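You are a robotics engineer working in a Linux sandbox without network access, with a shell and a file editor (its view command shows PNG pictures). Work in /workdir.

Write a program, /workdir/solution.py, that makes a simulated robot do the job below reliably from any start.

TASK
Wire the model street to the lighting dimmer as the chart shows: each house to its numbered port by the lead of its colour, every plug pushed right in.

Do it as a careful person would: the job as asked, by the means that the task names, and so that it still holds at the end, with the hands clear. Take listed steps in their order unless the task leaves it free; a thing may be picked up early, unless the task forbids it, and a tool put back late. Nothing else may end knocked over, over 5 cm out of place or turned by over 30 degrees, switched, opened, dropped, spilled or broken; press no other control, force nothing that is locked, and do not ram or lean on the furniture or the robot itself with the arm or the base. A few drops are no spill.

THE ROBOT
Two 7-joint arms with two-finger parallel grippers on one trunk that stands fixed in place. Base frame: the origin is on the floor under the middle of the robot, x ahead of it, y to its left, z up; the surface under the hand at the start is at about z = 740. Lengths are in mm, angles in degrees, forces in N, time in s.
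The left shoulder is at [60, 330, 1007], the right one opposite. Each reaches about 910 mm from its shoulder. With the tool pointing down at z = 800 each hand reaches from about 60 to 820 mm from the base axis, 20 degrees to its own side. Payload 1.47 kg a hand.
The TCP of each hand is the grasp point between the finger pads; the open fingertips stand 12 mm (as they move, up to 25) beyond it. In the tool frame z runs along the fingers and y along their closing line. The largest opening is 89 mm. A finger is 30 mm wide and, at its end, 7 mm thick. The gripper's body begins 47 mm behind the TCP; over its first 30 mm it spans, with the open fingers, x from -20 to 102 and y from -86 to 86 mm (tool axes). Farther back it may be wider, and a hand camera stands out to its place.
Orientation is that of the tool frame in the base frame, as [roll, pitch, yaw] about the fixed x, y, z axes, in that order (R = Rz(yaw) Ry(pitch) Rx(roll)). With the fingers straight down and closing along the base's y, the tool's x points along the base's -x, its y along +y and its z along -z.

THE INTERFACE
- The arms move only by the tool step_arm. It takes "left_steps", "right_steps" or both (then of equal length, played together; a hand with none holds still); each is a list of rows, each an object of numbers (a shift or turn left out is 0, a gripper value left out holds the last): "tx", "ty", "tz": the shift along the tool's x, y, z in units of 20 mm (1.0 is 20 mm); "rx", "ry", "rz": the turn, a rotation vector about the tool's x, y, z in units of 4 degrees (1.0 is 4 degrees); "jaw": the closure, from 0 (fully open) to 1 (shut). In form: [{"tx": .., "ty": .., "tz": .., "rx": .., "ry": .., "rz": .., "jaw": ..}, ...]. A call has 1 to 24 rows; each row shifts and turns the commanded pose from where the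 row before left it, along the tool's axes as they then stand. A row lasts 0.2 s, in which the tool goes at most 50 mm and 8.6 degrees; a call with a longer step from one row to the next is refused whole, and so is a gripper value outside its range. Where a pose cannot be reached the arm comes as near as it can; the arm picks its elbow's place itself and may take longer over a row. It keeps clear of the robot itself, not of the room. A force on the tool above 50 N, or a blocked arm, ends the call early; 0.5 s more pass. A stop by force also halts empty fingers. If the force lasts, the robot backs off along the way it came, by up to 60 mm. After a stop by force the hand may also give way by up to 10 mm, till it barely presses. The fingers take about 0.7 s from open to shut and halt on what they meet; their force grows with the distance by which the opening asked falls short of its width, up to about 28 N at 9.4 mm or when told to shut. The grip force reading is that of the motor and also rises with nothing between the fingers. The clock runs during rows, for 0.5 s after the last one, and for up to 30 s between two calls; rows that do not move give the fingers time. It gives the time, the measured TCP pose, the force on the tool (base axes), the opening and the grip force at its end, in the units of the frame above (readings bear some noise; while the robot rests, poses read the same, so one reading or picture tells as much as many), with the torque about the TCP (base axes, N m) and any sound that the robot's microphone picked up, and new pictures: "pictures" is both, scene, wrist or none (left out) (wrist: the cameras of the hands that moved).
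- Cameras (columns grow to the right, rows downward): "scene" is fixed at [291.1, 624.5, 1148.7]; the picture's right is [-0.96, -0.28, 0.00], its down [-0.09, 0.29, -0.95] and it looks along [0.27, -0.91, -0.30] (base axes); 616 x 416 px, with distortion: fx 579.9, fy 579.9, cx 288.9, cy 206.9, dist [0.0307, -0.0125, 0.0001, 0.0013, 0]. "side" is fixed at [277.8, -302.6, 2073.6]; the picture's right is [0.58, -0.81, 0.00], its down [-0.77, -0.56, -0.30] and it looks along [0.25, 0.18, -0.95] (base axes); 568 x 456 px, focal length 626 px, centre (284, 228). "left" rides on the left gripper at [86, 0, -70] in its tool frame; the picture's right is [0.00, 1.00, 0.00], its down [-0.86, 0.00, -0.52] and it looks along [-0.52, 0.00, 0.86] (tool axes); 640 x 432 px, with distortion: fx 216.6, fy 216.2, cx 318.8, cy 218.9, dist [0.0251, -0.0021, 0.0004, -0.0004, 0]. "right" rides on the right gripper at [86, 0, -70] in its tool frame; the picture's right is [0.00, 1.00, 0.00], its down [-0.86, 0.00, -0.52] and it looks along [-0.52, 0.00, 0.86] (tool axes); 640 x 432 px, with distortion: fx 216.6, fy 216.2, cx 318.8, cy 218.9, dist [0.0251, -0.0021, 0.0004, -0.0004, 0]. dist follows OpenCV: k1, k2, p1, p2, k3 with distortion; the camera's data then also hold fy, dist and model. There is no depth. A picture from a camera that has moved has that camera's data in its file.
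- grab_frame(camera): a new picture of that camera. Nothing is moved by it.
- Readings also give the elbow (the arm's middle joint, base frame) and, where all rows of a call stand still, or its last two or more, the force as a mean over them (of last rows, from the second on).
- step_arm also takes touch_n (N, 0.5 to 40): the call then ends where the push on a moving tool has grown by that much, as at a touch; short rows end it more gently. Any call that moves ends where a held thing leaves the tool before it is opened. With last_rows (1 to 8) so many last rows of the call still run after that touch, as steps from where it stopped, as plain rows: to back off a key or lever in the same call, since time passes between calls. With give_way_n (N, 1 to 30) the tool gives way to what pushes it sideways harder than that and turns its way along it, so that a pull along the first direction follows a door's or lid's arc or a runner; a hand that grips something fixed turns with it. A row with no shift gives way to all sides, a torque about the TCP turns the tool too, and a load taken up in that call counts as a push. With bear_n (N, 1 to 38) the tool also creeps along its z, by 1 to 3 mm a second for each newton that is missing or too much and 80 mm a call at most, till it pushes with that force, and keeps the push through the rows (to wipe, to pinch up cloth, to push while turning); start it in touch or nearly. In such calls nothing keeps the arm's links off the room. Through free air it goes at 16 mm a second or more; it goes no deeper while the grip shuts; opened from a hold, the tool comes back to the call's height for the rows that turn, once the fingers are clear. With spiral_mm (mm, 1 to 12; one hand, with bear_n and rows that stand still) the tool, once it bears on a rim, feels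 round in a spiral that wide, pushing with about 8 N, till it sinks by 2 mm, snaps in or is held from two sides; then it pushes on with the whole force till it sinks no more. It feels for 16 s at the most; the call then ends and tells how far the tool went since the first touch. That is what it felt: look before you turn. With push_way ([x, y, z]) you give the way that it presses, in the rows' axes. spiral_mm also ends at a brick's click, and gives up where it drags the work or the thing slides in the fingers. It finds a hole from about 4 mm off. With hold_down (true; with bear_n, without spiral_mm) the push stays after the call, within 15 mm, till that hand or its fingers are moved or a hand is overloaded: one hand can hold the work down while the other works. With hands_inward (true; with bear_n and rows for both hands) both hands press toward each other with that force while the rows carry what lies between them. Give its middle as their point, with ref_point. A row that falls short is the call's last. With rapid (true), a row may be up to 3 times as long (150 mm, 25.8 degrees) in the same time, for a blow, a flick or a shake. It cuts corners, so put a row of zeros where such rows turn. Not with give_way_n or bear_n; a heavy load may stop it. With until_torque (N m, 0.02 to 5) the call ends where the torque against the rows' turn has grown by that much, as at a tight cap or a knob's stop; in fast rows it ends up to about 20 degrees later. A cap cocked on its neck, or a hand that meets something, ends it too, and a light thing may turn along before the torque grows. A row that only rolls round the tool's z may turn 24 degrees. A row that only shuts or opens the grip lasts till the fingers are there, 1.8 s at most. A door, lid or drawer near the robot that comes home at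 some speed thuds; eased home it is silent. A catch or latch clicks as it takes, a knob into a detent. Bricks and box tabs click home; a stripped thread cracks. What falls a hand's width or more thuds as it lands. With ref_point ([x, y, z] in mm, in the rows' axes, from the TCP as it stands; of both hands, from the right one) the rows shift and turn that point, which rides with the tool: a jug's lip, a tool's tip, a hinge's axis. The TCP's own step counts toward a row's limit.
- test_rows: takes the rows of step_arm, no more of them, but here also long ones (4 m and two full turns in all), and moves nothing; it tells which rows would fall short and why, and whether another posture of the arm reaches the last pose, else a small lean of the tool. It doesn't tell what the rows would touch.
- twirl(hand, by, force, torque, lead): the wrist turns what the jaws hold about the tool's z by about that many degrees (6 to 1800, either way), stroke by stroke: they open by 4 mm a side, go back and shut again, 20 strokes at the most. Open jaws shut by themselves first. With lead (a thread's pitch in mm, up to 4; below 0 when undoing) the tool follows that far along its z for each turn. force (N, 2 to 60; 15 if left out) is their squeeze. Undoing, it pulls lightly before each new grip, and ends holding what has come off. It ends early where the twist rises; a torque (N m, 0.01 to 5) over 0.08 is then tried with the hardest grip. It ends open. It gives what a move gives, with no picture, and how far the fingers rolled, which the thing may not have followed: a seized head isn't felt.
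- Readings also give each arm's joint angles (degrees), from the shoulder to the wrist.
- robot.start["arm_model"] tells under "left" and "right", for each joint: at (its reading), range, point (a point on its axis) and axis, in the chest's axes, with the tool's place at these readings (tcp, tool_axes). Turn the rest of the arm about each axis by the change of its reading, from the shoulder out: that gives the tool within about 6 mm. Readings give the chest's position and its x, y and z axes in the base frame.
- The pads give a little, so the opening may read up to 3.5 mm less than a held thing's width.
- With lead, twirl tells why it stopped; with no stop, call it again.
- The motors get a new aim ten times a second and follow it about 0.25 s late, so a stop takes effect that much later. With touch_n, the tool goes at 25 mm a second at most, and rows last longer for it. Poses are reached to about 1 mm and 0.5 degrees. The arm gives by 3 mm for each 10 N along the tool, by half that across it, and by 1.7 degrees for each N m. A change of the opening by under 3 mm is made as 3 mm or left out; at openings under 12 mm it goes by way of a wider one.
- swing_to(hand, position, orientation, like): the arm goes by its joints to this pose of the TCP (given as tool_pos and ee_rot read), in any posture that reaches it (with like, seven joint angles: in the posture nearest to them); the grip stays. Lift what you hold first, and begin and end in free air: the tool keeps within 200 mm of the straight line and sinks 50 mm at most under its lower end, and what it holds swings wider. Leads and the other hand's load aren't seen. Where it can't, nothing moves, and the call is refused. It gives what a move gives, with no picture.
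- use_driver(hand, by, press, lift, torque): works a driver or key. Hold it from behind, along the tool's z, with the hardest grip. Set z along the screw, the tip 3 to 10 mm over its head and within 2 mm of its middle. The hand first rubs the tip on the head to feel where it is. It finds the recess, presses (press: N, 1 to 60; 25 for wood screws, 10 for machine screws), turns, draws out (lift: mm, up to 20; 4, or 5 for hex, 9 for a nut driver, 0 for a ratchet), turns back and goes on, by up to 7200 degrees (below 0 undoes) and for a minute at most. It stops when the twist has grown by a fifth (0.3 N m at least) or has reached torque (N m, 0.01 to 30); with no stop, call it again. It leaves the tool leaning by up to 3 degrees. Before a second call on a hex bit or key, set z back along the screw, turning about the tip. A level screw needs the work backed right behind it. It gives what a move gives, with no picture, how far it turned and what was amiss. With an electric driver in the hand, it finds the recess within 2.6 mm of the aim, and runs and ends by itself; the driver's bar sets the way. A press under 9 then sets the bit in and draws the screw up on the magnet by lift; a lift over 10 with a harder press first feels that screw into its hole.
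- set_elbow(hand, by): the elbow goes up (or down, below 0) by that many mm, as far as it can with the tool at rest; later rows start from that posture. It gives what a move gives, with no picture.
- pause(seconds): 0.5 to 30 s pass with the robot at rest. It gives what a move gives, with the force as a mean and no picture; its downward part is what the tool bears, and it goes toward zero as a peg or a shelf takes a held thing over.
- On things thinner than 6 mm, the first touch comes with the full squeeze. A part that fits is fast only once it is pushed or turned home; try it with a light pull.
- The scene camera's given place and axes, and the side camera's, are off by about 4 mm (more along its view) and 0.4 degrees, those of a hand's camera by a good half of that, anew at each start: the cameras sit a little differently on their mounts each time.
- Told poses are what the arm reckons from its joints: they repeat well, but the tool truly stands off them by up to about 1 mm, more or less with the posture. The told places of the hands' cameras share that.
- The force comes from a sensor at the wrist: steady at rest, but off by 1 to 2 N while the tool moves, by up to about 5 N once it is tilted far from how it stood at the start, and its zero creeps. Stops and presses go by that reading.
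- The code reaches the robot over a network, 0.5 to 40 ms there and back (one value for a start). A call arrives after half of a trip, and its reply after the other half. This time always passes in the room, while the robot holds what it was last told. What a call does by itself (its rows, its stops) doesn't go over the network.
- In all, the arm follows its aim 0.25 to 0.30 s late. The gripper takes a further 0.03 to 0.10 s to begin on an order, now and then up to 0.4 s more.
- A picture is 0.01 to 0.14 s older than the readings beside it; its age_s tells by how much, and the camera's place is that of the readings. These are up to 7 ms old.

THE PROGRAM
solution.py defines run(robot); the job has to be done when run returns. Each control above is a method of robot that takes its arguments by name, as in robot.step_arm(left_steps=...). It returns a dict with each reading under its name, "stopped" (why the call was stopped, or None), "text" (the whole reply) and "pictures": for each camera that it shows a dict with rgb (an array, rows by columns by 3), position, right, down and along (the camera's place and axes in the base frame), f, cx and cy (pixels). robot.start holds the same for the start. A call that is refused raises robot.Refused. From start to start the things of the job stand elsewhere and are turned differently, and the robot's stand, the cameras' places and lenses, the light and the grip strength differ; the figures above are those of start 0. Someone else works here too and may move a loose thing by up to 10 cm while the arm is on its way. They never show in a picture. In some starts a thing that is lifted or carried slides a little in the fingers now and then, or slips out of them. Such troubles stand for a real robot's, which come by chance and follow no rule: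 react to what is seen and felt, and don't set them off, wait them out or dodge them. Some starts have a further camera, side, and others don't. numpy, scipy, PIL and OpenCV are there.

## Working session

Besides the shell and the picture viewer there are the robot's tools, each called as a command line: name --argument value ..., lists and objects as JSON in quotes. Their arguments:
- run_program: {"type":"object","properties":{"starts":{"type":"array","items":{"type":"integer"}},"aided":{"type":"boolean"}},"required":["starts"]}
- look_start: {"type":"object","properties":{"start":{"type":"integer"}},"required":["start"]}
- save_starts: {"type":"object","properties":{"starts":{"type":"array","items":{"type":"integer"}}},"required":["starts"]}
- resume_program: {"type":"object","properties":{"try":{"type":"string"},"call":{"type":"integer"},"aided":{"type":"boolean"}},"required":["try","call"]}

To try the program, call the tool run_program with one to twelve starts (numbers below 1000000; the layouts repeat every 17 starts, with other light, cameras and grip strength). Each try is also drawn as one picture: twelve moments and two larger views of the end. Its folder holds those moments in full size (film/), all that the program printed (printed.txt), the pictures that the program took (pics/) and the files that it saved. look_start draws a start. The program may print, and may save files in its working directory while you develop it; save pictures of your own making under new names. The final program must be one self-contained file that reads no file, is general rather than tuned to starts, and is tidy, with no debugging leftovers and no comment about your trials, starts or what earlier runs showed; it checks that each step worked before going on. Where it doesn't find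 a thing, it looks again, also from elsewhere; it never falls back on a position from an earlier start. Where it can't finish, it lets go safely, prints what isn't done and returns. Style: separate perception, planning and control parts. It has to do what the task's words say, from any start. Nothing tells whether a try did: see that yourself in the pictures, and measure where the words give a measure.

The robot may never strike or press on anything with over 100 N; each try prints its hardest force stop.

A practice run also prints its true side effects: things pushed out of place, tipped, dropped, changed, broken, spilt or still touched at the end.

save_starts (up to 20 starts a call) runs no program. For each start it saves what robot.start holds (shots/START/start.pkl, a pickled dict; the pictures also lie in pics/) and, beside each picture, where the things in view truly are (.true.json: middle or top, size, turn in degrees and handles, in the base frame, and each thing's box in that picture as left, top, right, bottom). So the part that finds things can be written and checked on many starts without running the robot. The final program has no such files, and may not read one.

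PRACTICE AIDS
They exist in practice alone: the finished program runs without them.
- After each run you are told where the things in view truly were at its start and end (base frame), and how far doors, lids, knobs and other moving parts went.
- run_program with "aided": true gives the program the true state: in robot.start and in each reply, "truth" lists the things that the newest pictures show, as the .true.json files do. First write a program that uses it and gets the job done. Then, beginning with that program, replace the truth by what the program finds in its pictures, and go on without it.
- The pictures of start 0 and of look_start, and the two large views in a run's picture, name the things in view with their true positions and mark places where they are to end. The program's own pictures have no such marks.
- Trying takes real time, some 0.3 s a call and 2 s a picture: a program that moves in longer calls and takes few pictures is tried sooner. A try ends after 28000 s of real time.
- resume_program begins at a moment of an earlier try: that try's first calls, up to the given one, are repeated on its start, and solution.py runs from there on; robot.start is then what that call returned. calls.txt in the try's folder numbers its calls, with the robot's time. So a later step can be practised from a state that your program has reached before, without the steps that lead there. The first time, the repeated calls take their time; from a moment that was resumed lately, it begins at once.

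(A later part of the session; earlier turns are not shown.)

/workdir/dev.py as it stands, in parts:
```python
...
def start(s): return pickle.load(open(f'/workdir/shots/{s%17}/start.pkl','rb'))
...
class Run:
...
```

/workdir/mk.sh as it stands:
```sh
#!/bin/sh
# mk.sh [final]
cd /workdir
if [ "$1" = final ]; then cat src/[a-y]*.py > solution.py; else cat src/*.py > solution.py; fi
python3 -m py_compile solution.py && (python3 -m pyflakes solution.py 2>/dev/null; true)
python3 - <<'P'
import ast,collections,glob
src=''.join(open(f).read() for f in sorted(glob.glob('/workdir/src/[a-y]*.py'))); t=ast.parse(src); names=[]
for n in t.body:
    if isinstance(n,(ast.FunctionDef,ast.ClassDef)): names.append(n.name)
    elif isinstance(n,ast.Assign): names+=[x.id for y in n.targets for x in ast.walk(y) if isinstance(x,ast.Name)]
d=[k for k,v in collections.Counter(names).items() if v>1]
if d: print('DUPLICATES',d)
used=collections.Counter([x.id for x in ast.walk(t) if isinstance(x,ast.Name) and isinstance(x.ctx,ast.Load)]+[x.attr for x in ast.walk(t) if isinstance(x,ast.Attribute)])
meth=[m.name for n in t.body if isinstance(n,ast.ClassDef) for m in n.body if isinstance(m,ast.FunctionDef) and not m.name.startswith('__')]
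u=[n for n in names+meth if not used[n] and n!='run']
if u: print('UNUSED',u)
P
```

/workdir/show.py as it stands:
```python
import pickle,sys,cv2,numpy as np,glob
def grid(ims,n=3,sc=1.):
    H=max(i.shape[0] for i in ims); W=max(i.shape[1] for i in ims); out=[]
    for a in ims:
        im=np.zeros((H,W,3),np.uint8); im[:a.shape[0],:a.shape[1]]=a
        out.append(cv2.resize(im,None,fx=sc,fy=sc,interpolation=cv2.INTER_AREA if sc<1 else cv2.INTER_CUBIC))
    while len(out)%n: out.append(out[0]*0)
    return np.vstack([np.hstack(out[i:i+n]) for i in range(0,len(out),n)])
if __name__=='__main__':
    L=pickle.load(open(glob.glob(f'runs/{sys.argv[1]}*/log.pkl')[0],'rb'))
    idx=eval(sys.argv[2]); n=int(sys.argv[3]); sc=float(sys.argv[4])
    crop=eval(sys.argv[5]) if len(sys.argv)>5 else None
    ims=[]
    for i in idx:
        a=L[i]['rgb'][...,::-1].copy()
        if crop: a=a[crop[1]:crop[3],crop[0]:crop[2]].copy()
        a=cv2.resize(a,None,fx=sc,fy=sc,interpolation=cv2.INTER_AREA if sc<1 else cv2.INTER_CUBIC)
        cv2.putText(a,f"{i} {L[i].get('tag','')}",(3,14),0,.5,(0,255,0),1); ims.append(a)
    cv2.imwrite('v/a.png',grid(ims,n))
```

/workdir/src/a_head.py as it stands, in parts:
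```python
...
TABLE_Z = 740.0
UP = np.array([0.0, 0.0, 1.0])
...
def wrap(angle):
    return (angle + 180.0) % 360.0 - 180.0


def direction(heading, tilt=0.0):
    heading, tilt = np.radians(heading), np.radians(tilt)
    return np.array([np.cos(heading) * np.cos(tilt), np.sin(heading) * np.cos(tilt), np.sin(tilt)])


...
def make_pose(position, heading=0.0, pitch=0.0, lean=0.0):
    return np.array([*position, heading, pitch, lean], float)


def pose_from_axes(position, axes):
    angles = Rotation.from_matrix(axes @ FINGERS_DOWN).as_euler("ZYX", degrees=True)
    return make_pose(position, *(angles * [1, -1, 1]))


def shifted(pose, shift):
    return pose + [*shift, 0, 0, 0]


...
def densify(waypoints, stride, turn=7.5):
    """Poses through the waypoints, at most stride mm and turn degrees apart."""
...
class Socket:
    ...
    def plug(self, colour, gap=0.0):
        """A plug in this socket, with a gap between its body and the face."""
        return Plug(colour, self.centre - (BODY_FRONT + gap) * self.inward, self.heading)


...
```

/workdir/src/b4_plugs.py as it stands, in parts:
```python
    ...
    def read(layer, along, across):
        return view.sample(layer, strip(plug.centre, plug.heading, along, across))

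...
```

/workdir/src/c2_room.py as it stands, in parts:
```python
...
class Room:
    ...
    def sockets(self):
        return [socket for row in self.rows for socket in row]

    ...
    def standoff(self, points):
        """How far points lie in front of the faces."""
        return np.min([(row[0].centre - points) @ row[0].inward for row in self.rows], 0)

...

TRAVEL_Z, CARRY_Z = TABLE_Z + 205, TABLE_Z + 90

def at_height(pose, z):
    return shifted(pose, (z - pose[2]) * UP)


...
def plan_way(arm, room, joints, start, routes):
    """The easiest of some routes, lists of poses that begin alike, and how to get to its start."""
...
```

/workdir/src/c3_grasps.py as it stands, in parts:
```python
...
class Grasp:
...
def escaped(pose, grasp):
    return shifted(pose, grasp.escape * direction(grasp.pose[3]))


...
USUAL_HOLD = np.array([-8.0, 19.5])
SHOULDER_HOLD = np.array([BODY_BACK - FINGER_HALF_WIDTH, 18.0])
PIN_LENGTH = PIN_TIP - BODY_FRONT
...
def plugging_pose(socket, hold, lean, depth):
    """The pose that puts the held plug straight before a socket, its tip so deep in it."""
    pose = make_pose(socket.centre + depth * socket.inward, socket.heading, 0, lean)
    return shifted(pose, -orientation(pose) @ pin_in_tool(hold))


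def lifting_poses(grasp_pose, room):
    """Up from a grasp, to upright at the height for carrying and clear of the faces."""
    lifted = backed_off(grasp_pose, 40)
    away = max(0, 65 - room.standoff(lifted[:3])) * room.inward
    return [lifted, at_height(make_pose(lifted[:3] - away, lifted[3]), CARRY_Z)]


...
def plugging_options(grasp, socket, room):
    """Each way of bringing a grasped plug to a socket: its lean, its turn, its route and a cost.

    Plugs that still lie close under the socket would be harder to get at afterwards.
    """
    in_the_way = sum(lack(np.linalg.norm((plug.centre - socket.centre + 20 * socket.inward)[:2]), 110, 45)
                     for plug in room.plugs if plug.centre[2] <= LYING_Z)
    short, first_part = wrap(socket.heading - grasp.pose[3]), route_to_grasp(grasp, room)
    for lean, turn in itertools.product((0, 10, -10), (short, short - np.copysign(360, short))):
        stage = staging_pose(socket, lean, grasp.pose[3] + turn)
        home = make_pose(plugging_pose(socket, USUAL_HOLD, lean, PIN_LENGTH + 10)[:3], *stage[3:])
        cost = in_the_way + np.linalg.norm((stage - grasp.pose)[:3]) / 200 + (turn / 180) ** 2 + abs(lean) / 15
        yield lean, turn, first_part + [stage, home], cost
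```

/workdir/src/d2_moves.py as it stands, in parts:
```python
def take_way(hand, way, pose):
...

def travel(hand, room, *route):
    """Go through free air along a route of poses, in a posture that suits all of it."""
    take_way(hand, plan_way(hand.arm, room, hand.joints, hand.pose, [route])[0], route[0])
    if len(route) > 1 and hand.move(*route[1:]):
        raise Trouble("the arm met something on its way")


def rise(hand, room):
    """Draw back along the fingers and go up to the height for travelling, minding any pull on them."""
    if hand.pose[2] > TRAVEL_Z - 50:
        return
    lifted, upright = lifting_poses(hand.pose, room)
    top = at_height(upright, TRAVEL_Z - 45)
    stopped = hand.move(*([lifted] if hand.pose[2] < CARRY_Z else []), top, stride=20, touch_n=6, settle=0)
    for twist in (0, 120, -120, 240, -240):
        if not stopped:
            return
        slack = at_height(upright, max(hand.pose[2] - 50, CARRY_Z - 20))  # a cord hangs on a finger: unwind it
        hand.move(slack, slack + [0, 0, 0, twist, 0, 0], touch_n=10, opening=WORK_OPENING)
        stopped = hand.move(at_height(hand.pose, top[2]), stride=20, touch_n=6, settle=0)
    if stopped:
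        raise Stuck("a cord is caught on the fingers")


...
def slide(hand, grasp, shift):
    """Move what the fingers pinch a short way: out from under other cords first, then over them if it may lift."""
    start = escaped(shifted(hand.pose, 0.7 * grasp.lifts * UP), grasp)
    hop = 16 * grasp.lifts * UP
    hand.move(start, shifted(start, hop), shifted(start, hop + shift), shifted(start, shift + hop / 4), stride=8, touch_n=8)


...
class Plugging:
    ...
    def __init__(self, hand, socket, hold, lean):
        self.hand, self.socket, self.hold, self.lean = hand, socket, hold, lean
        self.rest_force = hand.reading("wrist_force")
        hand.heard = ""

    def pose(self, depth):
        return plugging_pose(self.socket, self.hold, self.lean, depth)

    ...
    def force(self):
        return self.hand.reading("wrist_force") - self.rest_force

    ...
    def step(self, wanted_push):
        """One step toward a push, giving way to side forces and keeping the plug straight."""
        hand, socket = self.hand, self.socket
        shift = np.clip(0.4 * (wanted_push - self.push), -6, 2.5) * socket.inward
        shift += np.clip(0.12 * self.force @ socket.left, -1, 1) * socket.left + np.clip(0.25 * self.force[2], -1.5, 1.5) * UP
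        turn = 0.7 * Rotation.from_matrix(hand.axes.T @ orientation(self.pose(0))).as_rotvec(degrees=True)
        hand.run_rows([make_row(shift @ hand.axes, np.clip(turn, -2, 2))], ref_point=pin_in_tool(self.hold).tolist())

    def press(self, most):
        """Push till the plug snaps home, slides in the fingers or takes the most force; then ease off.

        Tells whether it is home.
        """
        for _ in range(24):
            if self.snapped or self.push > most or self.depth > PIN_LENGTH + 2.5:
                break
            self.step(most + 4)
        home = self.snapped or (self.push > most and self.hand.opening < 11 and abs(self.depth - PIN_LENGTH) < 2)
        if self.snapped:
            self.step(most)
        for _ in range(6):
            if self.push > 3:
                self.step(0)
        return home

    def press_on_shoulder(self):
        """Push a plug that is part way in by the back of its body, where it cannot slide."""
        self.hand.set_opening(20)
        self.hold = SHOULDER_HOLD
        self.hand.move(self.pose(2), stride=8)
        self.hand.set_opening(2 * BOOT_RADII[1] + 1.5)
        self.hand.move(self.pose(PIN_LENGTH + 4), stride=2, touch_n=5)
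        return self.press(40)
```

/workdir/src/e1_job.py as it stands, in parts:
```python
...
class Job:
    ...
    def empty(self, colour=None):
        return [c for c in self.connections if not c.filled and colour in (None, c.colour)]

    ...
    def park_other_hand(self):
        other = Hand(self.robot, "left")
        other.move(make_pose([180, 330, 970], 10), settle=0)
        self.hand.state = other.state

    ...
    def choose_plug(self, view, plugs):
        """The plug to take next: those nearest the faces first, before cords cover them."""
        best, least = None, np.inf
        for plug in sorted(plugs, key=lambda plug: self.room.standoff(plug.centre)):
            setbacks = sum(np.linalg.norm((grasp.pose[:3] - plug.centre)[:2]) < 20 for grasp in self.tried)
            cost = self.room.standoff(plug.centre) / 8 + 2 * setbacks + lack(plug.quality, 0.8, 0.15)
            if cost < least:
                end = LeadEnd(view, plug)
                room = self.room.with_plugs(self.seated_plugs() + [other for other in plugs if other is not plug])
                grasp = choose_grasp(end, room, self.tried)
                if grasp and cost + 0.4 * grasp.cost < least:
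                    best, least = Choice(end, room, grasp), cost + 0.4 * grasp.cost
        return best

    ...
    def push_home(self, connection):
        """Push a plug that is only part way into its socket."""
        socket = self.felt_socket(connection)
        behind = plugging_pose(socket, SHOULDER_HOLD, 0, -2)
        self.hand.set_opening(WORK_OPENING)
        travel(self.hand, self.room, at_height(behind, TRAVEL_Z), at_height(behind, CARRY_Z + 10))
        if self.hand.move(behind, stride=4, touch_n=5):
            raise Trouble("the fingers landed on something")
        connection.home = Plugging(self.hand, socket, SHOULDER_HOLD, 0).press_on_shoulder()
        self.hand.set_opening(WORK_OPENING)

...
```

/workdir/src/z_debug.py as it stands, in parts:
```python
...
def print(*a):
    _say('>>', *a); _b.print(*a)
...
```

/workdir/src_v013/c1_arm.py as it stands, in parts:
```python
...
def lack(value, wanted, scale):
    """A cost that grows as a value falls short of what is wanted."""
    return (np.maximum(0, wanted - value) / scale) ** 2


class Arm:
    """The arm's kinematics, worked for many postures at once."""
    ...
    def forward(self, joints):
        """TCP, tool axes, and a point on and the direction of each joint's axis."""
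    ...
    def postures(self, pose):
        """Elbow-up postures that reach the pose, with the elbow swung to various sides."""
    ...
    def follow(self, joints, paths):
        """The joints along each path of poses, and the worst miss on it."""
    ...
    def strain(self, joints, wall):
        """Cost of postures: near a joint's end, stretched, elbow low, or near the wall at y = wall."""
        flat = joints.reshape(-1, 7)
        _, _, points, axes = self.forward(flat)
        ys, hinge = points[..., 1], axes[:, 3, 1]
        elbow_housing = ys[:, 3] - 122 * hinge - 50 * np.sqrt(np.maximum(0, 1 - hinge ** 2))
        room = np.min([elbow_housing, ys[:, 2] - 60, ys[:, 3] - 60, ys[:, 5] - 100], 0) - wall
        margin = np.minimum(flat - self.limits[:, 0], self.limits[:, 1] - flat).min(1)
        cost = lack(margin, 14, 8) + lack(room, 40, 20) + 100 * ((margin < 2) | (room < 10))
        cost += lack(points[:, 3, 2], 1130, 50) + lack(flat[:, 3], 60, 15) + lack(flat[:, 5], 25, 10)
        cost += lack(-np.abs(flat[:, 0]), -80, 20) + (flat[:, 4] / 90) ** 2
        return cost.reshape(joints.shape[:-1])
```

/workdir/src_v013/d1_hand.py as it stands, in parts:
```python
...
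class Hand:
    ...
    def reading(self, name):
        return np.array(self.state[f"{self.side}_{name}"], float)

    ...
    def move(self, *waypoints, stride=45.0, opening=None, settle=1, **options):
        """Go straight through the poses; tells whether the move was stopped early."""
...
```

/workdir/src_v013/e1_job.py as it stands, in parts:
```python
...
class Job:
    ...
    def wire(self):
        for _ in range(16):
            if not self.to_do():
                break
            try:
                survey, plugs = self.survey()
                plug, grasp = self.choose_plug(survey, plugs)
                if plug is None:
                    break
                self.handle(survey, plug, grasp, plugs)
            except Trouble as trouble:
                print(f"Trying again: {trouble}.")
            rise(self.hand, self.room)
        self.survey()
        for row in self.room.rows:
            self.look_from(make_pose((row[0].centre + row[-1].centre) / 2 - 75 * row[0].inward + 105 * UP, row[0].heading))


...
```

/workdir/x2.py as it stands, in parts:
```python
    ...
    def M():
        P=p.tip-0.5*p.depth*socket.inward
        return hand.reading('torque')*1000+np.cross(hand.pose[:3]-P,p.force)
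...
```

```bash
cd /workdir && python3 - <<'E'
import re
def sub(f,a,b):
    s=open(f).read(); assert s.count(a)==1,(f,a,s.count(a)); open(f,'w').write(s.replace(a,b))
f='src/d2_moves.py'
sub(f,'''        self.rest_force = hand.reading("wrist_force")
''','''        self.rest_force = hand.reading("wrist_force")
        self.veer = 0.35 * UP  # shift across for each mm pushed that makes up for the way the arm bends
''')
sub(f,'''        shift = np.clip(0.4 * (wanted_push - self.push), -6, 2.5) * socket.inward
        shift += np.clip(0.12 * self.force @ socket.left, -1, 1) * socket.left + np.clip(0.25 * self.force[2], -1.5, 1.5) * UP
''','''        advance = np.clip(0.4 * (wanted_push - self.push), -6, 2.5)
        giving = np.clip(0.15 * self.force @ socket.left, -1, 1) * socket.left + np.clip(0.2 * self.force[2], -1.5, 1.5) * UP
        self.veer = np.clip(self.veer + 0.06 * max(advance, 0) * giving, -0.6, 0.6)
        shift = advance * (socket.inward + self.veer) + giving
''')
sub(f,'''        for _ in range(24):
            if self.snapped or self.push > most or self.depth > PIN_LENGTH + 2.5:
                break
            self.step(most + 4)
        home = self.snapped or (self.push > most and self.hand.opening < 11 and abs(self.depth - PIN_LENGTH) < 2)
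''','''        for _ in range(16):
            if self.snapped or self.push > most or self.depth > PIN_LENGTH + 2.5:
                break
            self.step(most + 4)
        bottomed = self.push > most - 8 and self.hold is SHOULDER_HOLD and abs(self.depth - PIN_LENGTH) < 2
''')
sub(f,'''                self.step(0)
        return home
''','''                self.step(0)
        return self.snapped or bottomed
''')
sub(f,'''        self.hand.move(self.pose(2), stride=8)
''','''        if self.hand.move(self.pose(3), stride=5, touch_n=6):
            return False
''')
sub(f,'''    start = escaped(shifted(hand.pose, 0.7 * grasp.lifts * UP), grasp)''','''    start = escaped(shifted(hand.pose, 1.3 * UP), grasp)''')
sub(f,'''def travel(hand, room, *route):
    """Go through free air along a route of poses, in a posture that suits all of it."""
    take_way(hand, plan_way(hand.arm, room, hand.joints, hand.pose, [route])[0], route[0])''','''def travel(hand, room, *route, later=()):
    """Go through free air along a route of poses, in a posture that suits all of it and the later poses."""
    take_way(hand, plan_way(hand.arm, room, hand.joints, hand.pose, [[*route, *later]])[0], route[0])''')
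sub(f,'''    lifted, upright = lifting_poses(hand.pose, room)
    top = at_height(upright, TRAVEL_Z - 45)
''','''    lifted, top = lifting_poses(hand.pose, room, RISEN_Z)
''')
sub(f,'''    if hand.pose[2] > TRAVEL_Z - 50:''','''    if hand.pose[2] > RISEN_Z - 5:''')
sub(f,'''slack = at_height(upright, max''','''slack = at_height(top, max''')
sub(f,'''at_height(hand.pose, top[2])''','''at_height(hand.pose, RISEN_Z)''')
f='src/c3_grasps.py'
sub(f,'''def lifting_poses(grasp_pose, room):
    """Up from a grasp, to upright at the height for carrying and clear of the faces."""''','''def lifting_poses(grasp_pose, room, z=CARRY_Z):
    """Up from a grasp, to upright at a height and clear of the faces."""''')
sub(f,'''lifted[3]), CARRY_Z)]''','''lifted[3]), z)]''')
sub(f,'''first_part + [stage, home], cost''','''first_part + [stage, home, *lifting_poses(home, room, RISEN_Z)], cost''')
sub('src/c2_room.py','''TRAVEL_Z, CARRY_Z = TABLE_Z + 205, TABLE_Z + 90''','''TRAVEL_Z, RISEN_Z, CARRY_Z = TABLE_Z + 205, TABLE_Z + 160, TABLE_Z + 90''')
sub('src/c1_arm.py','''lack(margin, 14, 8) + lack(room, 40, 20) + 100 * ((margin < 2) | (room < 10))''','''lack(margin, 16, 6) + lack(room, 40, 20) + 100 * ((margin < 4) | (room < 10))''')
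f='src/e1_job.py'
sub(f,'''at_height(behind, CARRY_Z + 10))
''','''at_height(behind, CARRY_Z + 10),
               later=[behind, *lifting_poses(behind, self.room, RISEN_Z)])
''')
sub(f,'''        """The plug to take next: those nearest the faces first, before cords cover them."""''','''        """The plug to take next: those near the faces before cords cover them, and one lead after the other."""''')
sub(f,'''            cost = self.room.standoff(plug.centre) / 8 + 2 * setbacks + lack(plug.quality, 0.8, 0.15)
''','''            cost = min(self.room.standoff(plug.centre), 120) / 8 + 3 * len(self.empty(plug.colour))
            cost += 2 * setbacks + lack(plug.quality, 0.8, 0.15)
''')
E
cat > e12.py <<'E'
from dev import *
import sys
rng=np.random.default_rng(0)
for st in (10,7,0):
    R=Run('015',st); S=start(st); arm=Arm(S,'right'); room=R.room
    for si in (7,6,0):
        sock=room.sockets[si]; out=[]
        for h in range(-180,180,20):
            c=np.array([sock.centre[0]-rng.uniform(60,220),rng.uniform(-300,0),746.])
            g=Grasp(make_pose(c-8*direction(h)+19*UP,h),24,12,0,True)
            p0=make_pose(room.middle*[1,1,0]+[-128,0,950]); q0=arm.postures(p0); q0=q0[arm.strain(q0,room.wall).argmin()]
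            opts=list(plugging_options(g,sock,room)); ways=plan_way(arm,room,q0,p0,[o[2] for o in opts])
            w=min(ways,key=lambda w:w.cost+opts[w.route][3]); lean,turn,route,_=opts[w.route]
            if w.posture is None:
                q=arm.follow(q0[None],np.linspace(make_pose(p0[:3],route[0][3]-w.turn),route[0],16)[None])[0][:,-1]
            else: q=w.posture[None]
            tr=arm.follow(q,densify(route,20,5)[None])[0][0]
            m=np.minimum(tr-arm.limits[:,0],arm.limits[:,1]-tr).min()
            out.append(f'{turn:.0f}/{lean}/m{m:.0f}/c{w.cost:.0f}')
        print(st,sock.centre.round(),' '.join(out))
E
python3 e12.py; python3 - <<'E'
from dev import *
for st in (0,10,7,3):
    S=start(st); arm=Arm(S,'left'); q=np.array(S['left_joint angles']); p=pose_from_axes(S['left_tool_pos'],Rotation.from_euler('xyz',S['left_ee_rot'],degrees=True).as_matrix())
    print(st,p,q)
    for t in ([180,330,970,10],[290,380,1000,15],[240,300,980,10],[260,280,960,0]):
        a=p.copy(); a[3]=t[3]+wrap(a[3]-t[3])
        tr,m=arm.follow(q[None],densify([a,make_pose(t[:3],t[3])],45)[None]); print('   ',t,m,tr[0,-1])
E
```

```text
10 [ 569. -347.  773.] -180/-10/m25/c5 -200/0/m41/c4 -220/-10/m32/c5 -240/-10/m31/c7 -260/10/m22/c2 -280/-10/m13/c5 -300/-10/m20/c5 -320/-10/m18/c5 -340/0/m8/c7 -0/0/m17/c5 -20/0/m24/c3 -40/0/m40/c8 -60/0/m39/c6 -80/10/m-1/c5 -100/10/m0/c5 -120/-10/m29/c5 -140/0/m24/c3 -160/-10/m31/c5
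10 [ 569. -297.  773.] -180/10/m12/c4 -200/0/m19/c5 -220/-10/m26/c5 -240/0/m32/c7 -260/0/m22/c2 -280/0/m27/c2 -300/0/m25/c2 -320/-10/m18/c4 20/0/m16/c6 -0/0/m27/c4 -20/0/m14/c6 -40/0/m23/c3 -60/0/m34/c4 -80/0/m16/c3 -100/0/m13/c5 -120/0/m19/c3 -140/0/m33/c5 -160/0/m18/c4
10 [570.  64. 773.] 180/0/m50/c1 160/0/m28/c1 140/0/m44/c1 120/0/m19/c1 100/0/m28/c0 80/0/m43/c0 60/0/m41/c0 40/0/m40/c0 20/0/m37/c0 -0/0/m37/c0 -20/0/m16/c1 -40/0/m18/c2 300/0/m16/c1 280/0/m23/c1 260/0/m34/c1 240/0/m47/c1 220/0/m45/c1 200/0/m52/c1
7 [ 669. -346.  773.] -180/0/m11/c1 -200/0/m10/c3 -220/0/m10/c3 -240/0/m17/c3 -260/10/m9/c3 -280/0/m15/c2 -300/0/m14/c0 -320/0/m15/c2 -340/0/m16/c0 -0/0/m17/c4 -20/0/m16/c2 -40/0/m16/c2 -60/0/m15/c2 -80/0/m16/c2 -100/0/m19/c2 -120/0/m9/c3 -140/0/m13/c2 -160/0/m33/c6
7 [ 669. -296.  773.] -180/0/m17/c2 -200/0/m16/c2 -220/0/m14/c2 -240/0/m16/c2 -260/0/m10/c2 -280/0/m9/c2 -300/0/m15/c3 -320/0/m14/c2 -340/0/m9/c1 -0/-10/m4/c6 -20/0/m14/c3 -40/0/m16/c3 -60/0/m15/c3 -80/0/m14/c2 -100/0/m17/c2 -120/0/m16/c2 -140/0/m15/c2 -160/0/m18/c2
7 [668.  66. 773.] 180/10/m33/c1 160/10/m33/c1 140/10/m33/c1 120/10/m31/c1 100/10/m30/c1 80/10/m28/c0 60/10/m27/c0 40/10/m27/c0 20/10/m26/c0 0/10/m20/c0 340/10/m12/c2 320/10/m22/c2 300/10/m31/c2 280/10/m36/c2 260/10/m35/c1 240/10/m35/c1 220/10/m34/c1 200/10/m34/c1
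0 [ 667. -346.  772.] -180/10/m6/c3 -200/0/m16/c2 -220/10/m6/c3 -240/0/m19/c1 -260/0/m10/c1 -280/0/m16/c0 -300/0/m14/c0 -320/0/m15/c0 -340/0/m20/c0 -0/0/m4/c8 -20/0/m13/c3 -40/0/m12/c2 -60/0/m16/c1 -80/0/m16/c2 -100/0/m19/c2 -120/0/m10/c2 -140/0/m15/c1 -160/0/m9/c2
0 [ 667. -296.  772.] -180/0/m11/c3 -200/0/m17/c2 -220/0/m28/c5 -240/0/m18/c2 -260/0/m11/c3 -280/0/m12/c2 -300/0/m14/c1 -320/0/m11/c1 -340/0/m12/c1 -0/-10/m4/c6 -20/0/m14/c3 -40/0/m15/c3 -60/0/m14/c3 -80/0/m14/c2 -100/0/m17/c2 -120/0/m14/c3 -140/0/m16/c2 -160/0/m15/c2
0 [669.  66. 773.] 180/10/m32/c1 160/10/m30/c1 140/10/m30/c1 120/10/m28/c1 100/10/m26/c0 80/10/m26/c0 60/10/m25/c0 40/10/m23/c0 20/10/m23/c0 -0/10/m22/c0 340/10/m9/c5 320/10/m30/c1 300/10/m33/c1 280/10/m33/c1 260/10/m34/c1 240/10/m31/c1 220/10/m33/c1 200/10/m31/c2
0 [ 458.2   64.2 1015.2   -0.1   -0.     0. ] [  27.4    0.3    6.4  108.7    0.    71.1 -146.3]
    [180, 330, 970, 10] [0.1] [  15.7  -84.3   -7.9  165.2   -8.    98.9 -156.4]
    [290, 380, 1000, 15] [0.] [   8.6  -52.3  -14.9  150.7  -11.9   80.9 -163.7]
    [240, 300, 980, 10] [0.] [  17.6  -64.8   -5.4  159.6   -4.9   85.1 -154.3]
    [260, 280, 960, 0] [0.1] [  20.1  -58.3   -4.7  160.7   -4.1   77.5 -161.5]
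10 [ 459.    60.6 1010.1   -0.     0.1   -0. ] [  27.2    0.8    6.9  108.9   -0.1   70.2 -145.9]
    [180, 330, 970, 10] [0.1] [  15.6  -84.3   -7.8  165.2   -7.9   98.9 -156.5]
    [290, 380, 1000, 15] [0.] [   8.4  -52.3  -14.7  150.7  -11.8   80.8 -163.9]
    [240, 300, 980, 10] [0.] [  17.4  -64.8   -5.3  159.6   -4.8   85.1 -154.4]
    [260, 280, 960, 0] [0.1] [  19.9  -58.3   -4.5  160.8   -3.9   77.5 -161.6]
7 [ 463.1   13.9 1087.4    0.     0.1   -0. ] [  26.5    7.1   12.7   88.9   -1.6   84.1 -140.7]
    [180, 330, 970, 10] [0.1] [  14.5  -84.1   -7.4  165.3   -7.4   98.7 -157.4]
    [290, 380, 1000, 15] [0.] [   6.5  -51.9  -13.5  150.7  -10.7   80.5 -165.1]
    [240, 300, 980, 10] [0.] [  15.7  -64.6   -4.2  159.6   -3.8   85.  -155.8]
    [260, 280, 960, 0] [0.1] [  17.8  -58.2   -2.9  160.8   -2.5   77.4 -163.2]
3 [ 389.6   38.  1077.4   -0.    -0.1   -0. ] [  37.    -7.5    4.1  106.9    0.6   80.6 -138.9]
    [180, 330, 970, 10] [0.1] [  23.   -85.4  -11.5  165.   -11.6  100.2 -150. ]
    [290, 380, 1000, 15] [0.] [  16.7  -54.2  -20.4  150.3  -16.6   82.5 -158.3]
    [240, 300, 980, 10] [0.] [  24.5  -65.6  -10.   159.4   -9.1   85.9 -149. ]
    [260, 280, 960, 0] [0.1] [  26.8  -59.    -9.9  160.6   -8.7   78.1 -156.5]
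```

```bash
cd /workdir && cat > e13.py <<'E'
from dev import *
for st in (10,7):
    R=Run('015',st); S=start(st); arm=Arm(S,'right'); room=R.room
    for si in (7,6):
      sock=room.sockets[si]
      for lean in (0,-10,10):
        p=plugging_pose(sock,USUAL_HOLD,lean,14); Q=arm.postures(p); Q=Q[np.argsort(Q[:,2])]
        _,_,points,axes=arm.forward(Q); ys,hinge=points[...,1],axes[:,3,1]
        eh=ys[:,3]-122*hinge-50*np.sqrt(1-hinge**2); rm=np.min([eh,ys[:,2]-60,ys[:,3]-60,ys[:,5]-100],0)-room.wall
        c=arm.strain(Q,room.wall)
        print(st,si,lean,' '.join(f'[{q[2]:.0f}:{q[6]:.0f} r{r:.0f} c{k:.1f}]' for q,r,k in zip(Q,rm,c) if -75<q[2]<45))
E
python3 e13.py
```

```text
10 7 0 [-74:138 r100 c0.5] [-74:138 r100 c0.4] [-72:140 r99 c0.4] [-69:141 r97 c0.4] [-65:144 r94 c0.3] [-60:148 r90 c0.2] [-53:153 r84 c0.2] [-51:154 r83 c0.1] [-44:158 r78 c0.1] [-42:159 r76 c0.1] [-37:162 r73 c0.4] [-35:163 r72 c0.5] [-30:166 r68 c1.3] [-25:168 r66 c2.2] [-22:169 r64 c2.9] [-15:172 r60 c104.7] [-13:173 r58 c105.3] [-4:176 r45 c108.3] [4:179 r32 c111.8] [5:180 r30 c112.4] [14:-176 r12 c110.2] [24:-172 r-7 c110.4] [29:-170 r-19 c111.8] [34:-168 r-29 c114.0] [37:-166 r-36 c115.8] [42:-163 r-49 c120.4] [43:-162 r-53 c122.2]
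10 7 -10 [-74:147 r137 c0.4] [-71:149 r135 c0.3] [-68:152 r131 c0.2] [-63:157 r126 c0.2] [-57:163 r118 c0.5] [-54:166 r115 c1.3] [-51:168 r112 c2.2] [-49:170 r109 c3.2] [-45:172 r106 c105.1] [-40:176 r101 c107.8] [-34:180 r96 c111.8] [-30:-179 r94 c110.7] [-26:-176 r87 c108.5] [-20:-174 r78 c106.1] [-18:-173 r74 c105.2] [-9:-169 r61 c2.8] [0:-166 r47 c1.2] [10:-162 r30 c0.6] [20:-159 r11 c2.2] [27:-156 r-4 c104.8] [29:-155 r-9 c106.2] [35:-153 r-22 c109.8] [39:-151 r-32 c113.1] [41:-150 r-37 c115.1]
10 7 10 [-69:133 r58 c0.5] [-66:135 r57 c0.4] [-62:137 r55 c0.4] [-56:140 r52 c0.3] [-49:143 r48 c0.2] [-41:146 r45 c0.2] [-35:149 r42 c0.1] [-30:151 r40 c0.1] [-27:152 r38 c0.1] [-21:155 r35 c0.1] [-18:155 r34 c0.2] [-11:158 r31 c0.2] [-10:159 r31 c0.3] [-1:162 r27 c0.7] [-0:162 r26 c0.7] [9:166 r10 c3.5] [19:170 r-8 c109.0] [25:173 r-21 c114.4] [29:174 r-29 c118.6] [33:177 r-38 c123.9] [39:180 r-53 c133.9] [40:-180 r-55 c134.4] [45:-176 r-69 c137.9]
10 6 0 [-73:145 r143 c0.4] [-70:147 r141 c0.4] [-66:150 r138 c0.3] [-60:154 r133 c0.2] [-52:159 r127 c0.2] [-51:160 r126 c0.2] [-42:165 r119 c1.2] [-37:168 r113 c2.3] [-34:170 r107 c3.2] [-29:172 r98 c104.5] [-21:175 r84 c107.4] [-12:179 r71 c111.1] [-4:-178 r59 c109.9] [-3:-177 r57 c109.4] [6:-174 r42 c106.0] [13:-171 r29 c4.2] [16:-170 r24 c3.9] [22:-167 r12 c3.8] [25:-166 r5 c104.3] [30:-164 r-4 c105.5] [35:-161 r-17 c108.3] [36:-160 r-20 c109.2] [42:-157 r-35 c114.0] [44:-156 r-41 c116.5]
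10 6 -10 [-74:152 r181 c0.4] [-72:154 r178 c0.3] [-68:158 r174 c0.3] [-63:163 r168 c0.5] [-55:170 r159 c3.2] [-53:172 r157 c104.5] [-49:175 r152 c107.1] [-44:178 r144 c110.2] [-40:-179 r131 c110.9] [-33:-175 r116 c106.9] [-29:-173 r107 c105.1] [-25:-171 r100 c3.9] [-17:-167 r86 c1.8] [-8:-163 r71 c0.5] [2:-160 r56 c0.1] [11:-156 r40 c0.1] [19:-154 r27 c0.5] [21:-153 r22 c0.9] [27:-151 r10 c102.4] [31:-149 r2 c103.8] [35:-147 r-7 c105.8] [40:-145 r-20 c109.2]
10 6 10 [-72:137 r105 c0.5] [-67:139 r102 c0.5] [-62:142 r100 c0.4] [-56:145 r96 c0.3] [-48:149 r92 c0.2] [-41:152 r89 c0.2] [-35:154 r86 c0.2] [-29:157 r83 c0.1] [-27:158 r82 c0.1] [-18:161 r71 c0.2] [-8:164 r57 c0.8] [1:168 r44 c2.2] [11:172 r25 c104.9] [18:175 r11 c108.8] [21:176 r6 c110.8] [26:178 r-6 c115.7] [31:-179 r-16 c119.4] [34:-178 r-23 c119.7] [40:-174 r-41 c122.2] [45:-171 r-53 c125.5]
7 7 0 [-62:147 r90 c0.4] [-58:149 r88 c0.3] [-53:151 r86 c0.3] [-47:154 r82 c0.2] [-44:156 r80 c0.2] [-40:158 r78 c0.1] [-37:160 r75 c0.1] [-33:162 r73 c0.3] [-28:164 r70 c0.8] [-22:167 r66 c1.9] [-16:170 r62 c3.7] [-16:171 r62 c3.7] [-9:174 r53 c106.3] [-1:178 r38 c109.9] [7:-178 r18 c111.3] [15:-174 r-4 c111.0] [24:-170 r-26 c114.0] [28:-167 r-38 c117.0] [32:-165 r-47 c120.3] [36:-163 r-58 c124.8] [40:-161 r-68 c129.2] [44:-159 r-78 c134.9]
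7 7 -10 [-67:152 r130 c0.4] [-65:154 r129 c0.3] [-62:155 r126 c0.3] [-57:158 r123 c0.2] [-51:162 r119 c0.4] [-46:165 r115 c1.1] [-44:166 r113 c1.5] [-41:168 r111 c2.3] [-39:170 r109 c3.2] [-37:171 r107 c4.0] [-36:171 r106 c104.4] [-32:174 r103 c106.3] [-29:176 r101 c107.9] [-26:177 r99 c109.2] [-20:-179 r88 c111.4] [-13:-176 r73 c107.6] [-12:-175 r71 c107.1] [-5:-172 r59 c104.5] [-4:-171 r55 c3.9] [3:-168 r42 c2.2] [4:-167 r37 c1.8] [11:-164 r20 c1.7] [12:-163 r17 c1.9] [19:-160 r-1 c104.3] [20:-160 r-2 c104.6] [26:-157 r-17 c108.4] [28:-156 r-24 c110.3] [31:-155 r-32 c113.1] [36:-153 r-44 c117.8] [43:-150 r-61 c126.0]
7 7 10 [-58:142 r49 c0.4] [-56:142 r49 c0.4] [-55:143 r48 c0.4] [-50:145 r46 c0.3] [-44:147 r44 c0.3] [-37:150 r40 c0.2] [-35:150 r40 c0.2] [-29:153 r36 c0.2] [-26:155 r35 c0.2] [-20:157 r32 c0.3] [-19:157 r32 c0.3] [-12:161 r28 c0.5] [-12:161 r27 c0.5] [-5:164 r23 c1.4] [-3:165 r23 c1.7] [3:168 r14 c3.9] [5:169 r9 c104.9] [11:172 r-7 c110.1] [13:172 r-10 c111.4] [20:176 r-29 c120.0] [26:180 r-46 c130.2] [28:-179 r-51 c131.9] [32:-177 r-60 c134.1] [36:-174 r-72 c138.0] [39:-173 r-79 c140.6] [44:-170 r-92 c146.7]
7 6 0 [-65:151 r136 c0.4] [-58:154 r133 c0.3] [-53:156 r130 c0.3] [-47:159 r126 c0.2] [-44:161 r124 c0.3] [-40:163 r121 c0.6] [-36:165 r119 c1.1] [-33:167 r117 c1.7] [-28:169 r111 c2.9] [-23:172 r100 c104.4] [-22:172 r98 c104.8] [-16:176 r83 c107.6] [-15:176 r82 c107.9] [-8:179 r69 c111.3] [-0:-177 r53 c108.9] [8:-173 r34 c105.4] [9:-172 r30 c105.1] [16:-169 r12 c4.6] [24:-164 r-10 c107.1] [33:-160 r-31 c112.8] [37:-158 r-42 c116.8] [40:-156 r-51 c120.9] [44:-154 r-59 c124.5]
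7 6 -10 [-69:156 r175 c0.5] [-68:157 r174 c0.4] [-65:159 r173 c0.3] [-62:161 r170 c0.3] [-57:163 r167 c0.7] [-51:167 r162 c2.0] [-46:170 r158 c3.5] [-44:172 r156 c104.4] [-41:173 r154 c105.5] [-39:175 r151 c106.8] [-36:176 r143 c108.4] [-32:179 r132 c111.0] [-26:-178 r119 c110.0] [-20:-174 r104 c106.6] [-12:-171 r89 c3.8] [-11:-170 r86 c3.3] [-5:-167 r73 c1.7] [-3:-166 r69 c1.4] [4:-163 r55 c0.5] [5:-162 r51 c0.3] [12:-159 r34 c0.1] [19:-156 r16 c1.5] [21:-155 r13 c1.9] [26:-153 r1 c104.0] [29:-152 r-7 c105.8] [31:-151 r-13 c107.2] [36:-149 r-24 c110.4] [37:-148 r-26 c111.3] [44:-145 r-43 c117.5]
7 6 10 [-60:145 r95 c0.5] [-60:146 r95 c0.5] [-59:146 r95 c0.5] [-58:146 r95 c0.4] [-55:147 r93 c0.4] [-50:149 r91 c0.3] [-43:152 r88 c0.3] [-35:155 r85 c0.2] [-31:157 r82 c0.2] [-25:159 r79 c0.1] [-19:162 r76 c0.3] [-19:162 r76 c0.3] [-12:165 r64 c1.1] [-11:166 r62 c1.3] [-4:169 r50 c2.7] [-2:170 r47 c3.2] [4:173 r32 c105.3] [6:174 r27 c106.3] [12:177 r10 c111.1] [13:177 r7 c112.2] [21:-179 r-13 c117.7] [26:-175 r-28 c119.1] [29:-174 r-35 c120.3] [32:-172 r-43 c121.9] [36:-170 r-54 c125.2] [37:-169 r-57 c126.2] [39:-168 r-62 c128.1] [44:-164 r-76 c134.7]
```

```bash
cd /workdir && python3 - <<'E'
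def sub(f,a,b):
    s=open(f).read(); assert s.count(a)==1,(f,a,s.count(a)); open(f,'w').write(s.replace(a,b))
f='src/c3_grasps.py'
sub(f,'''def lifting_poses(grasp_pose, room, z=CARRY_Z):
    """Up from a grasp, to upright at a height and clear of the faces."""''','''def lifting_poses(grasp_pose, room):
    """Up from a grasp, to upright at the height for carrying and clear of the faces."""''')
sub(f,'''lifted[3]), z)]
''','''lifted[3]), CARRY_Z)]


def rising_poses(pose, room):
    """Up from the work with empty fingers, without turning."""
    lifted, clear = lifting_poses(pose, room)
    return [lifted, make_pose([*clear[:2], RISEN_Z], *pose[3:])]
''')
sub(f,'*lifting_poses(home, room, RISEN_Z)','*rising_poses(home, room)')
sub(f,'(0, 10, -10), (short','(0, 10, -10, -20), (short')
sub('src/d2_moves.py','lifting_poses(hand.pose, room, RISEN_Z)','rising_poses(hand.pose, room)')
sub('src/e1_job.py','lifting_poses(behind, self.room, RISEN_Z)','rising_poses(behind, self.room)')
sub('src/e1_job.py','[180, 330, 970], 10','[260, 310, 990], 5')
sub('e12.py',"out.append(f'{turn:.0f}/{lean}/m{m:.0f}/c{w.cost:.0f}')","M=np.minimum(tr-arm.limits[:,0],arm.limits[:,1]-tr); i,j=np.unravel_index(M.argmin(),M.shape); out.append(f'{turn:.0f}/{lean}/m{m:.0f}/c{w.cost:.0f}'+(f'(j{j+1}@{i}of{len(M)})' if m<8 else ''))")
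sub('e12.py','(10,7,0)','(10,7)'); sub('e12.py','(7,6,0)','(7,6,5,4)')
E
time python3 e12.py
```

```text
10 [ 569. -347.  773.] 180/-20/m18/c3 160/-20/m19/c1 140/-20/m18/c2 120/-20/m19/c1 100/-20/m19/c0 80/-20/m18/c1 60/-20/m18/c0 40/-20/m18/c0 20/-20/m18/c0 -0/-20/m14/c0 -20/0/m24/c3 -40/0/m40/c8 -60/10/m12/c4 -80/10/m10/c3 -100/10/m12/c4 240/-20/m19/c2 -140/0/m24/c3 200/-20/m19/c2
10 [ 569. -297.  773.] 180/-10/m13/c2 160/-10/m13/c3 140/-10/m13/c1 120/-10/m13/c1 100/-10/m12/c1 80/-10/m12/c1 60/-10/m12/c1 40/-10/m12/c1 20/-10/m12/c1 -0/0/m27/c4 -20/-10/m10/c1 -40/0/m23/c3 -60/0/m34/c4 -80/0/m16/c3 260/-10/m13/c2 -120/0/m19/c3 220/-10/m13/c2 200/-10/m13/c2
10 [ 569. -247.  773.] 180/-10/m17/c2 160/-10/m20/c2 140/-10/m20/c1 120/-10/m19/c1 100/-10/m19/c0 80/-10/m18/c0 60/-10/m18/c0 40/-10/m18/c0 20/-10/m18/c0 -0/-10/m18/c0 -20/-10/m16/c2 -40/-20/m8/c4(j7@0of41) -60/10/m19/c3 280/-10/m19/c1 260/-10/m19/c1 240/-10/m20/c2 220/-10/m17/c2 200/-10/m17/c2
10 [ 569. -197.  773.] 180/-10/m27/c1 160/0/m13/c1 140/0/m13/c1 120/0/m13/c1 100/0/m12/c1 80/0/m11/c1 60/0/m11/c1 40/0/m11/c1 20/-10/m23/c0 -0/0/m9/c2 -20/10/m13/c4 -40/0/m22/c7 300/0/m13/c1 280/0/m13/c1 260/0/m14/c1 240/0/m13/c2 220/0/m13/c2 200/0/m13/c2
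7 [ 669. -346.  773.] -180/10/m18/c1 -200/0/m12/c1 140/-20/m18/c1 120/-20/m16/c1 100/-20/m16/c0 80/-20/m15/c0 60/-20/m15/c0 40/-20/m14/c0 20/-20/m14/c0 -0/-20/m14/c0 -20/0/m14/c3 -40/0/m11/c2 -60/0/m15/c2 -80/0/m11/c2 -100/0/m17/c2 -120/0/m18/c2 -140/0/m13/c2 -160/0/m15/c2
7 [ 669. -296.  773.] 180/-20/m24/c1 160/-10/m14/c1 140/-10/m13/c1 120/-10/m13/c1 100/-10/m12/c1 80/-20/m19/c0 60/-20/m19/c0 40/-20/m19/c0 20/-20/m18/c0 -0/-20/m18/c0 -20/0/m15/c3 -40/0/m14/c2 -60/0/m16/c2 -80/10/m11/c3 -100/10/m11/c2 -120/10/m11/c1 -140/10/m13/c1 -160/10/m12/c1
7 [ 669. -246.  773.] 180/-10/m21/c1 160/-10/m21/c1 140/-10/m19/c1 120/-10/m17/c0 100/-10/m17/c0 80/-10/m16/c0 60/-10/m15/c0 40/-10/m14/c0 20/-10/m14/c0 -0/-10/m14/c0 -20/-10/m13/c2 -40/0/m17/c3 -60/0/m14/c3 -80/0/m11/c3 -100/0/m12/c3 -120/0/m15/c2 -140/0/m14/c2 200/-10/m21/c1
7 [ 669. -196.  773.] 180/-10/m27/c1 160/0/m16/c1 140/0/m15/c1 120/0/m15/c0 100/0/m13/c1 80/0/m11/c1 60/-10/m19/c0 40/-10/m19/c0 20/-10/m15/c0 -0/-10/m18/c0 -20/0/m10/c3 -40/-20/m13/c2 -60/10/m12/c3 280/0/m16/c1 -100/0/m13/c3 240/0/m18/c2 220/-10/m27/c1 200/0/m17/c1
real	0m43.801s
user	0m43.634s
sys	0m0.336s
```

```bash
cd /workdir && ./mk.sh && timeout 500 python3 mock.py 013 10 5 6 2>&1 | tail -5; grep -c "" /tmp/mock/trace.txt; grep "Error" /tmp/mock/trace.txt | head
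```

```text
Not done: the red lead's plug in its house.
Not done: the red lead's plug in its port.
Not done: the yellow lead's plug in its port.
130
```

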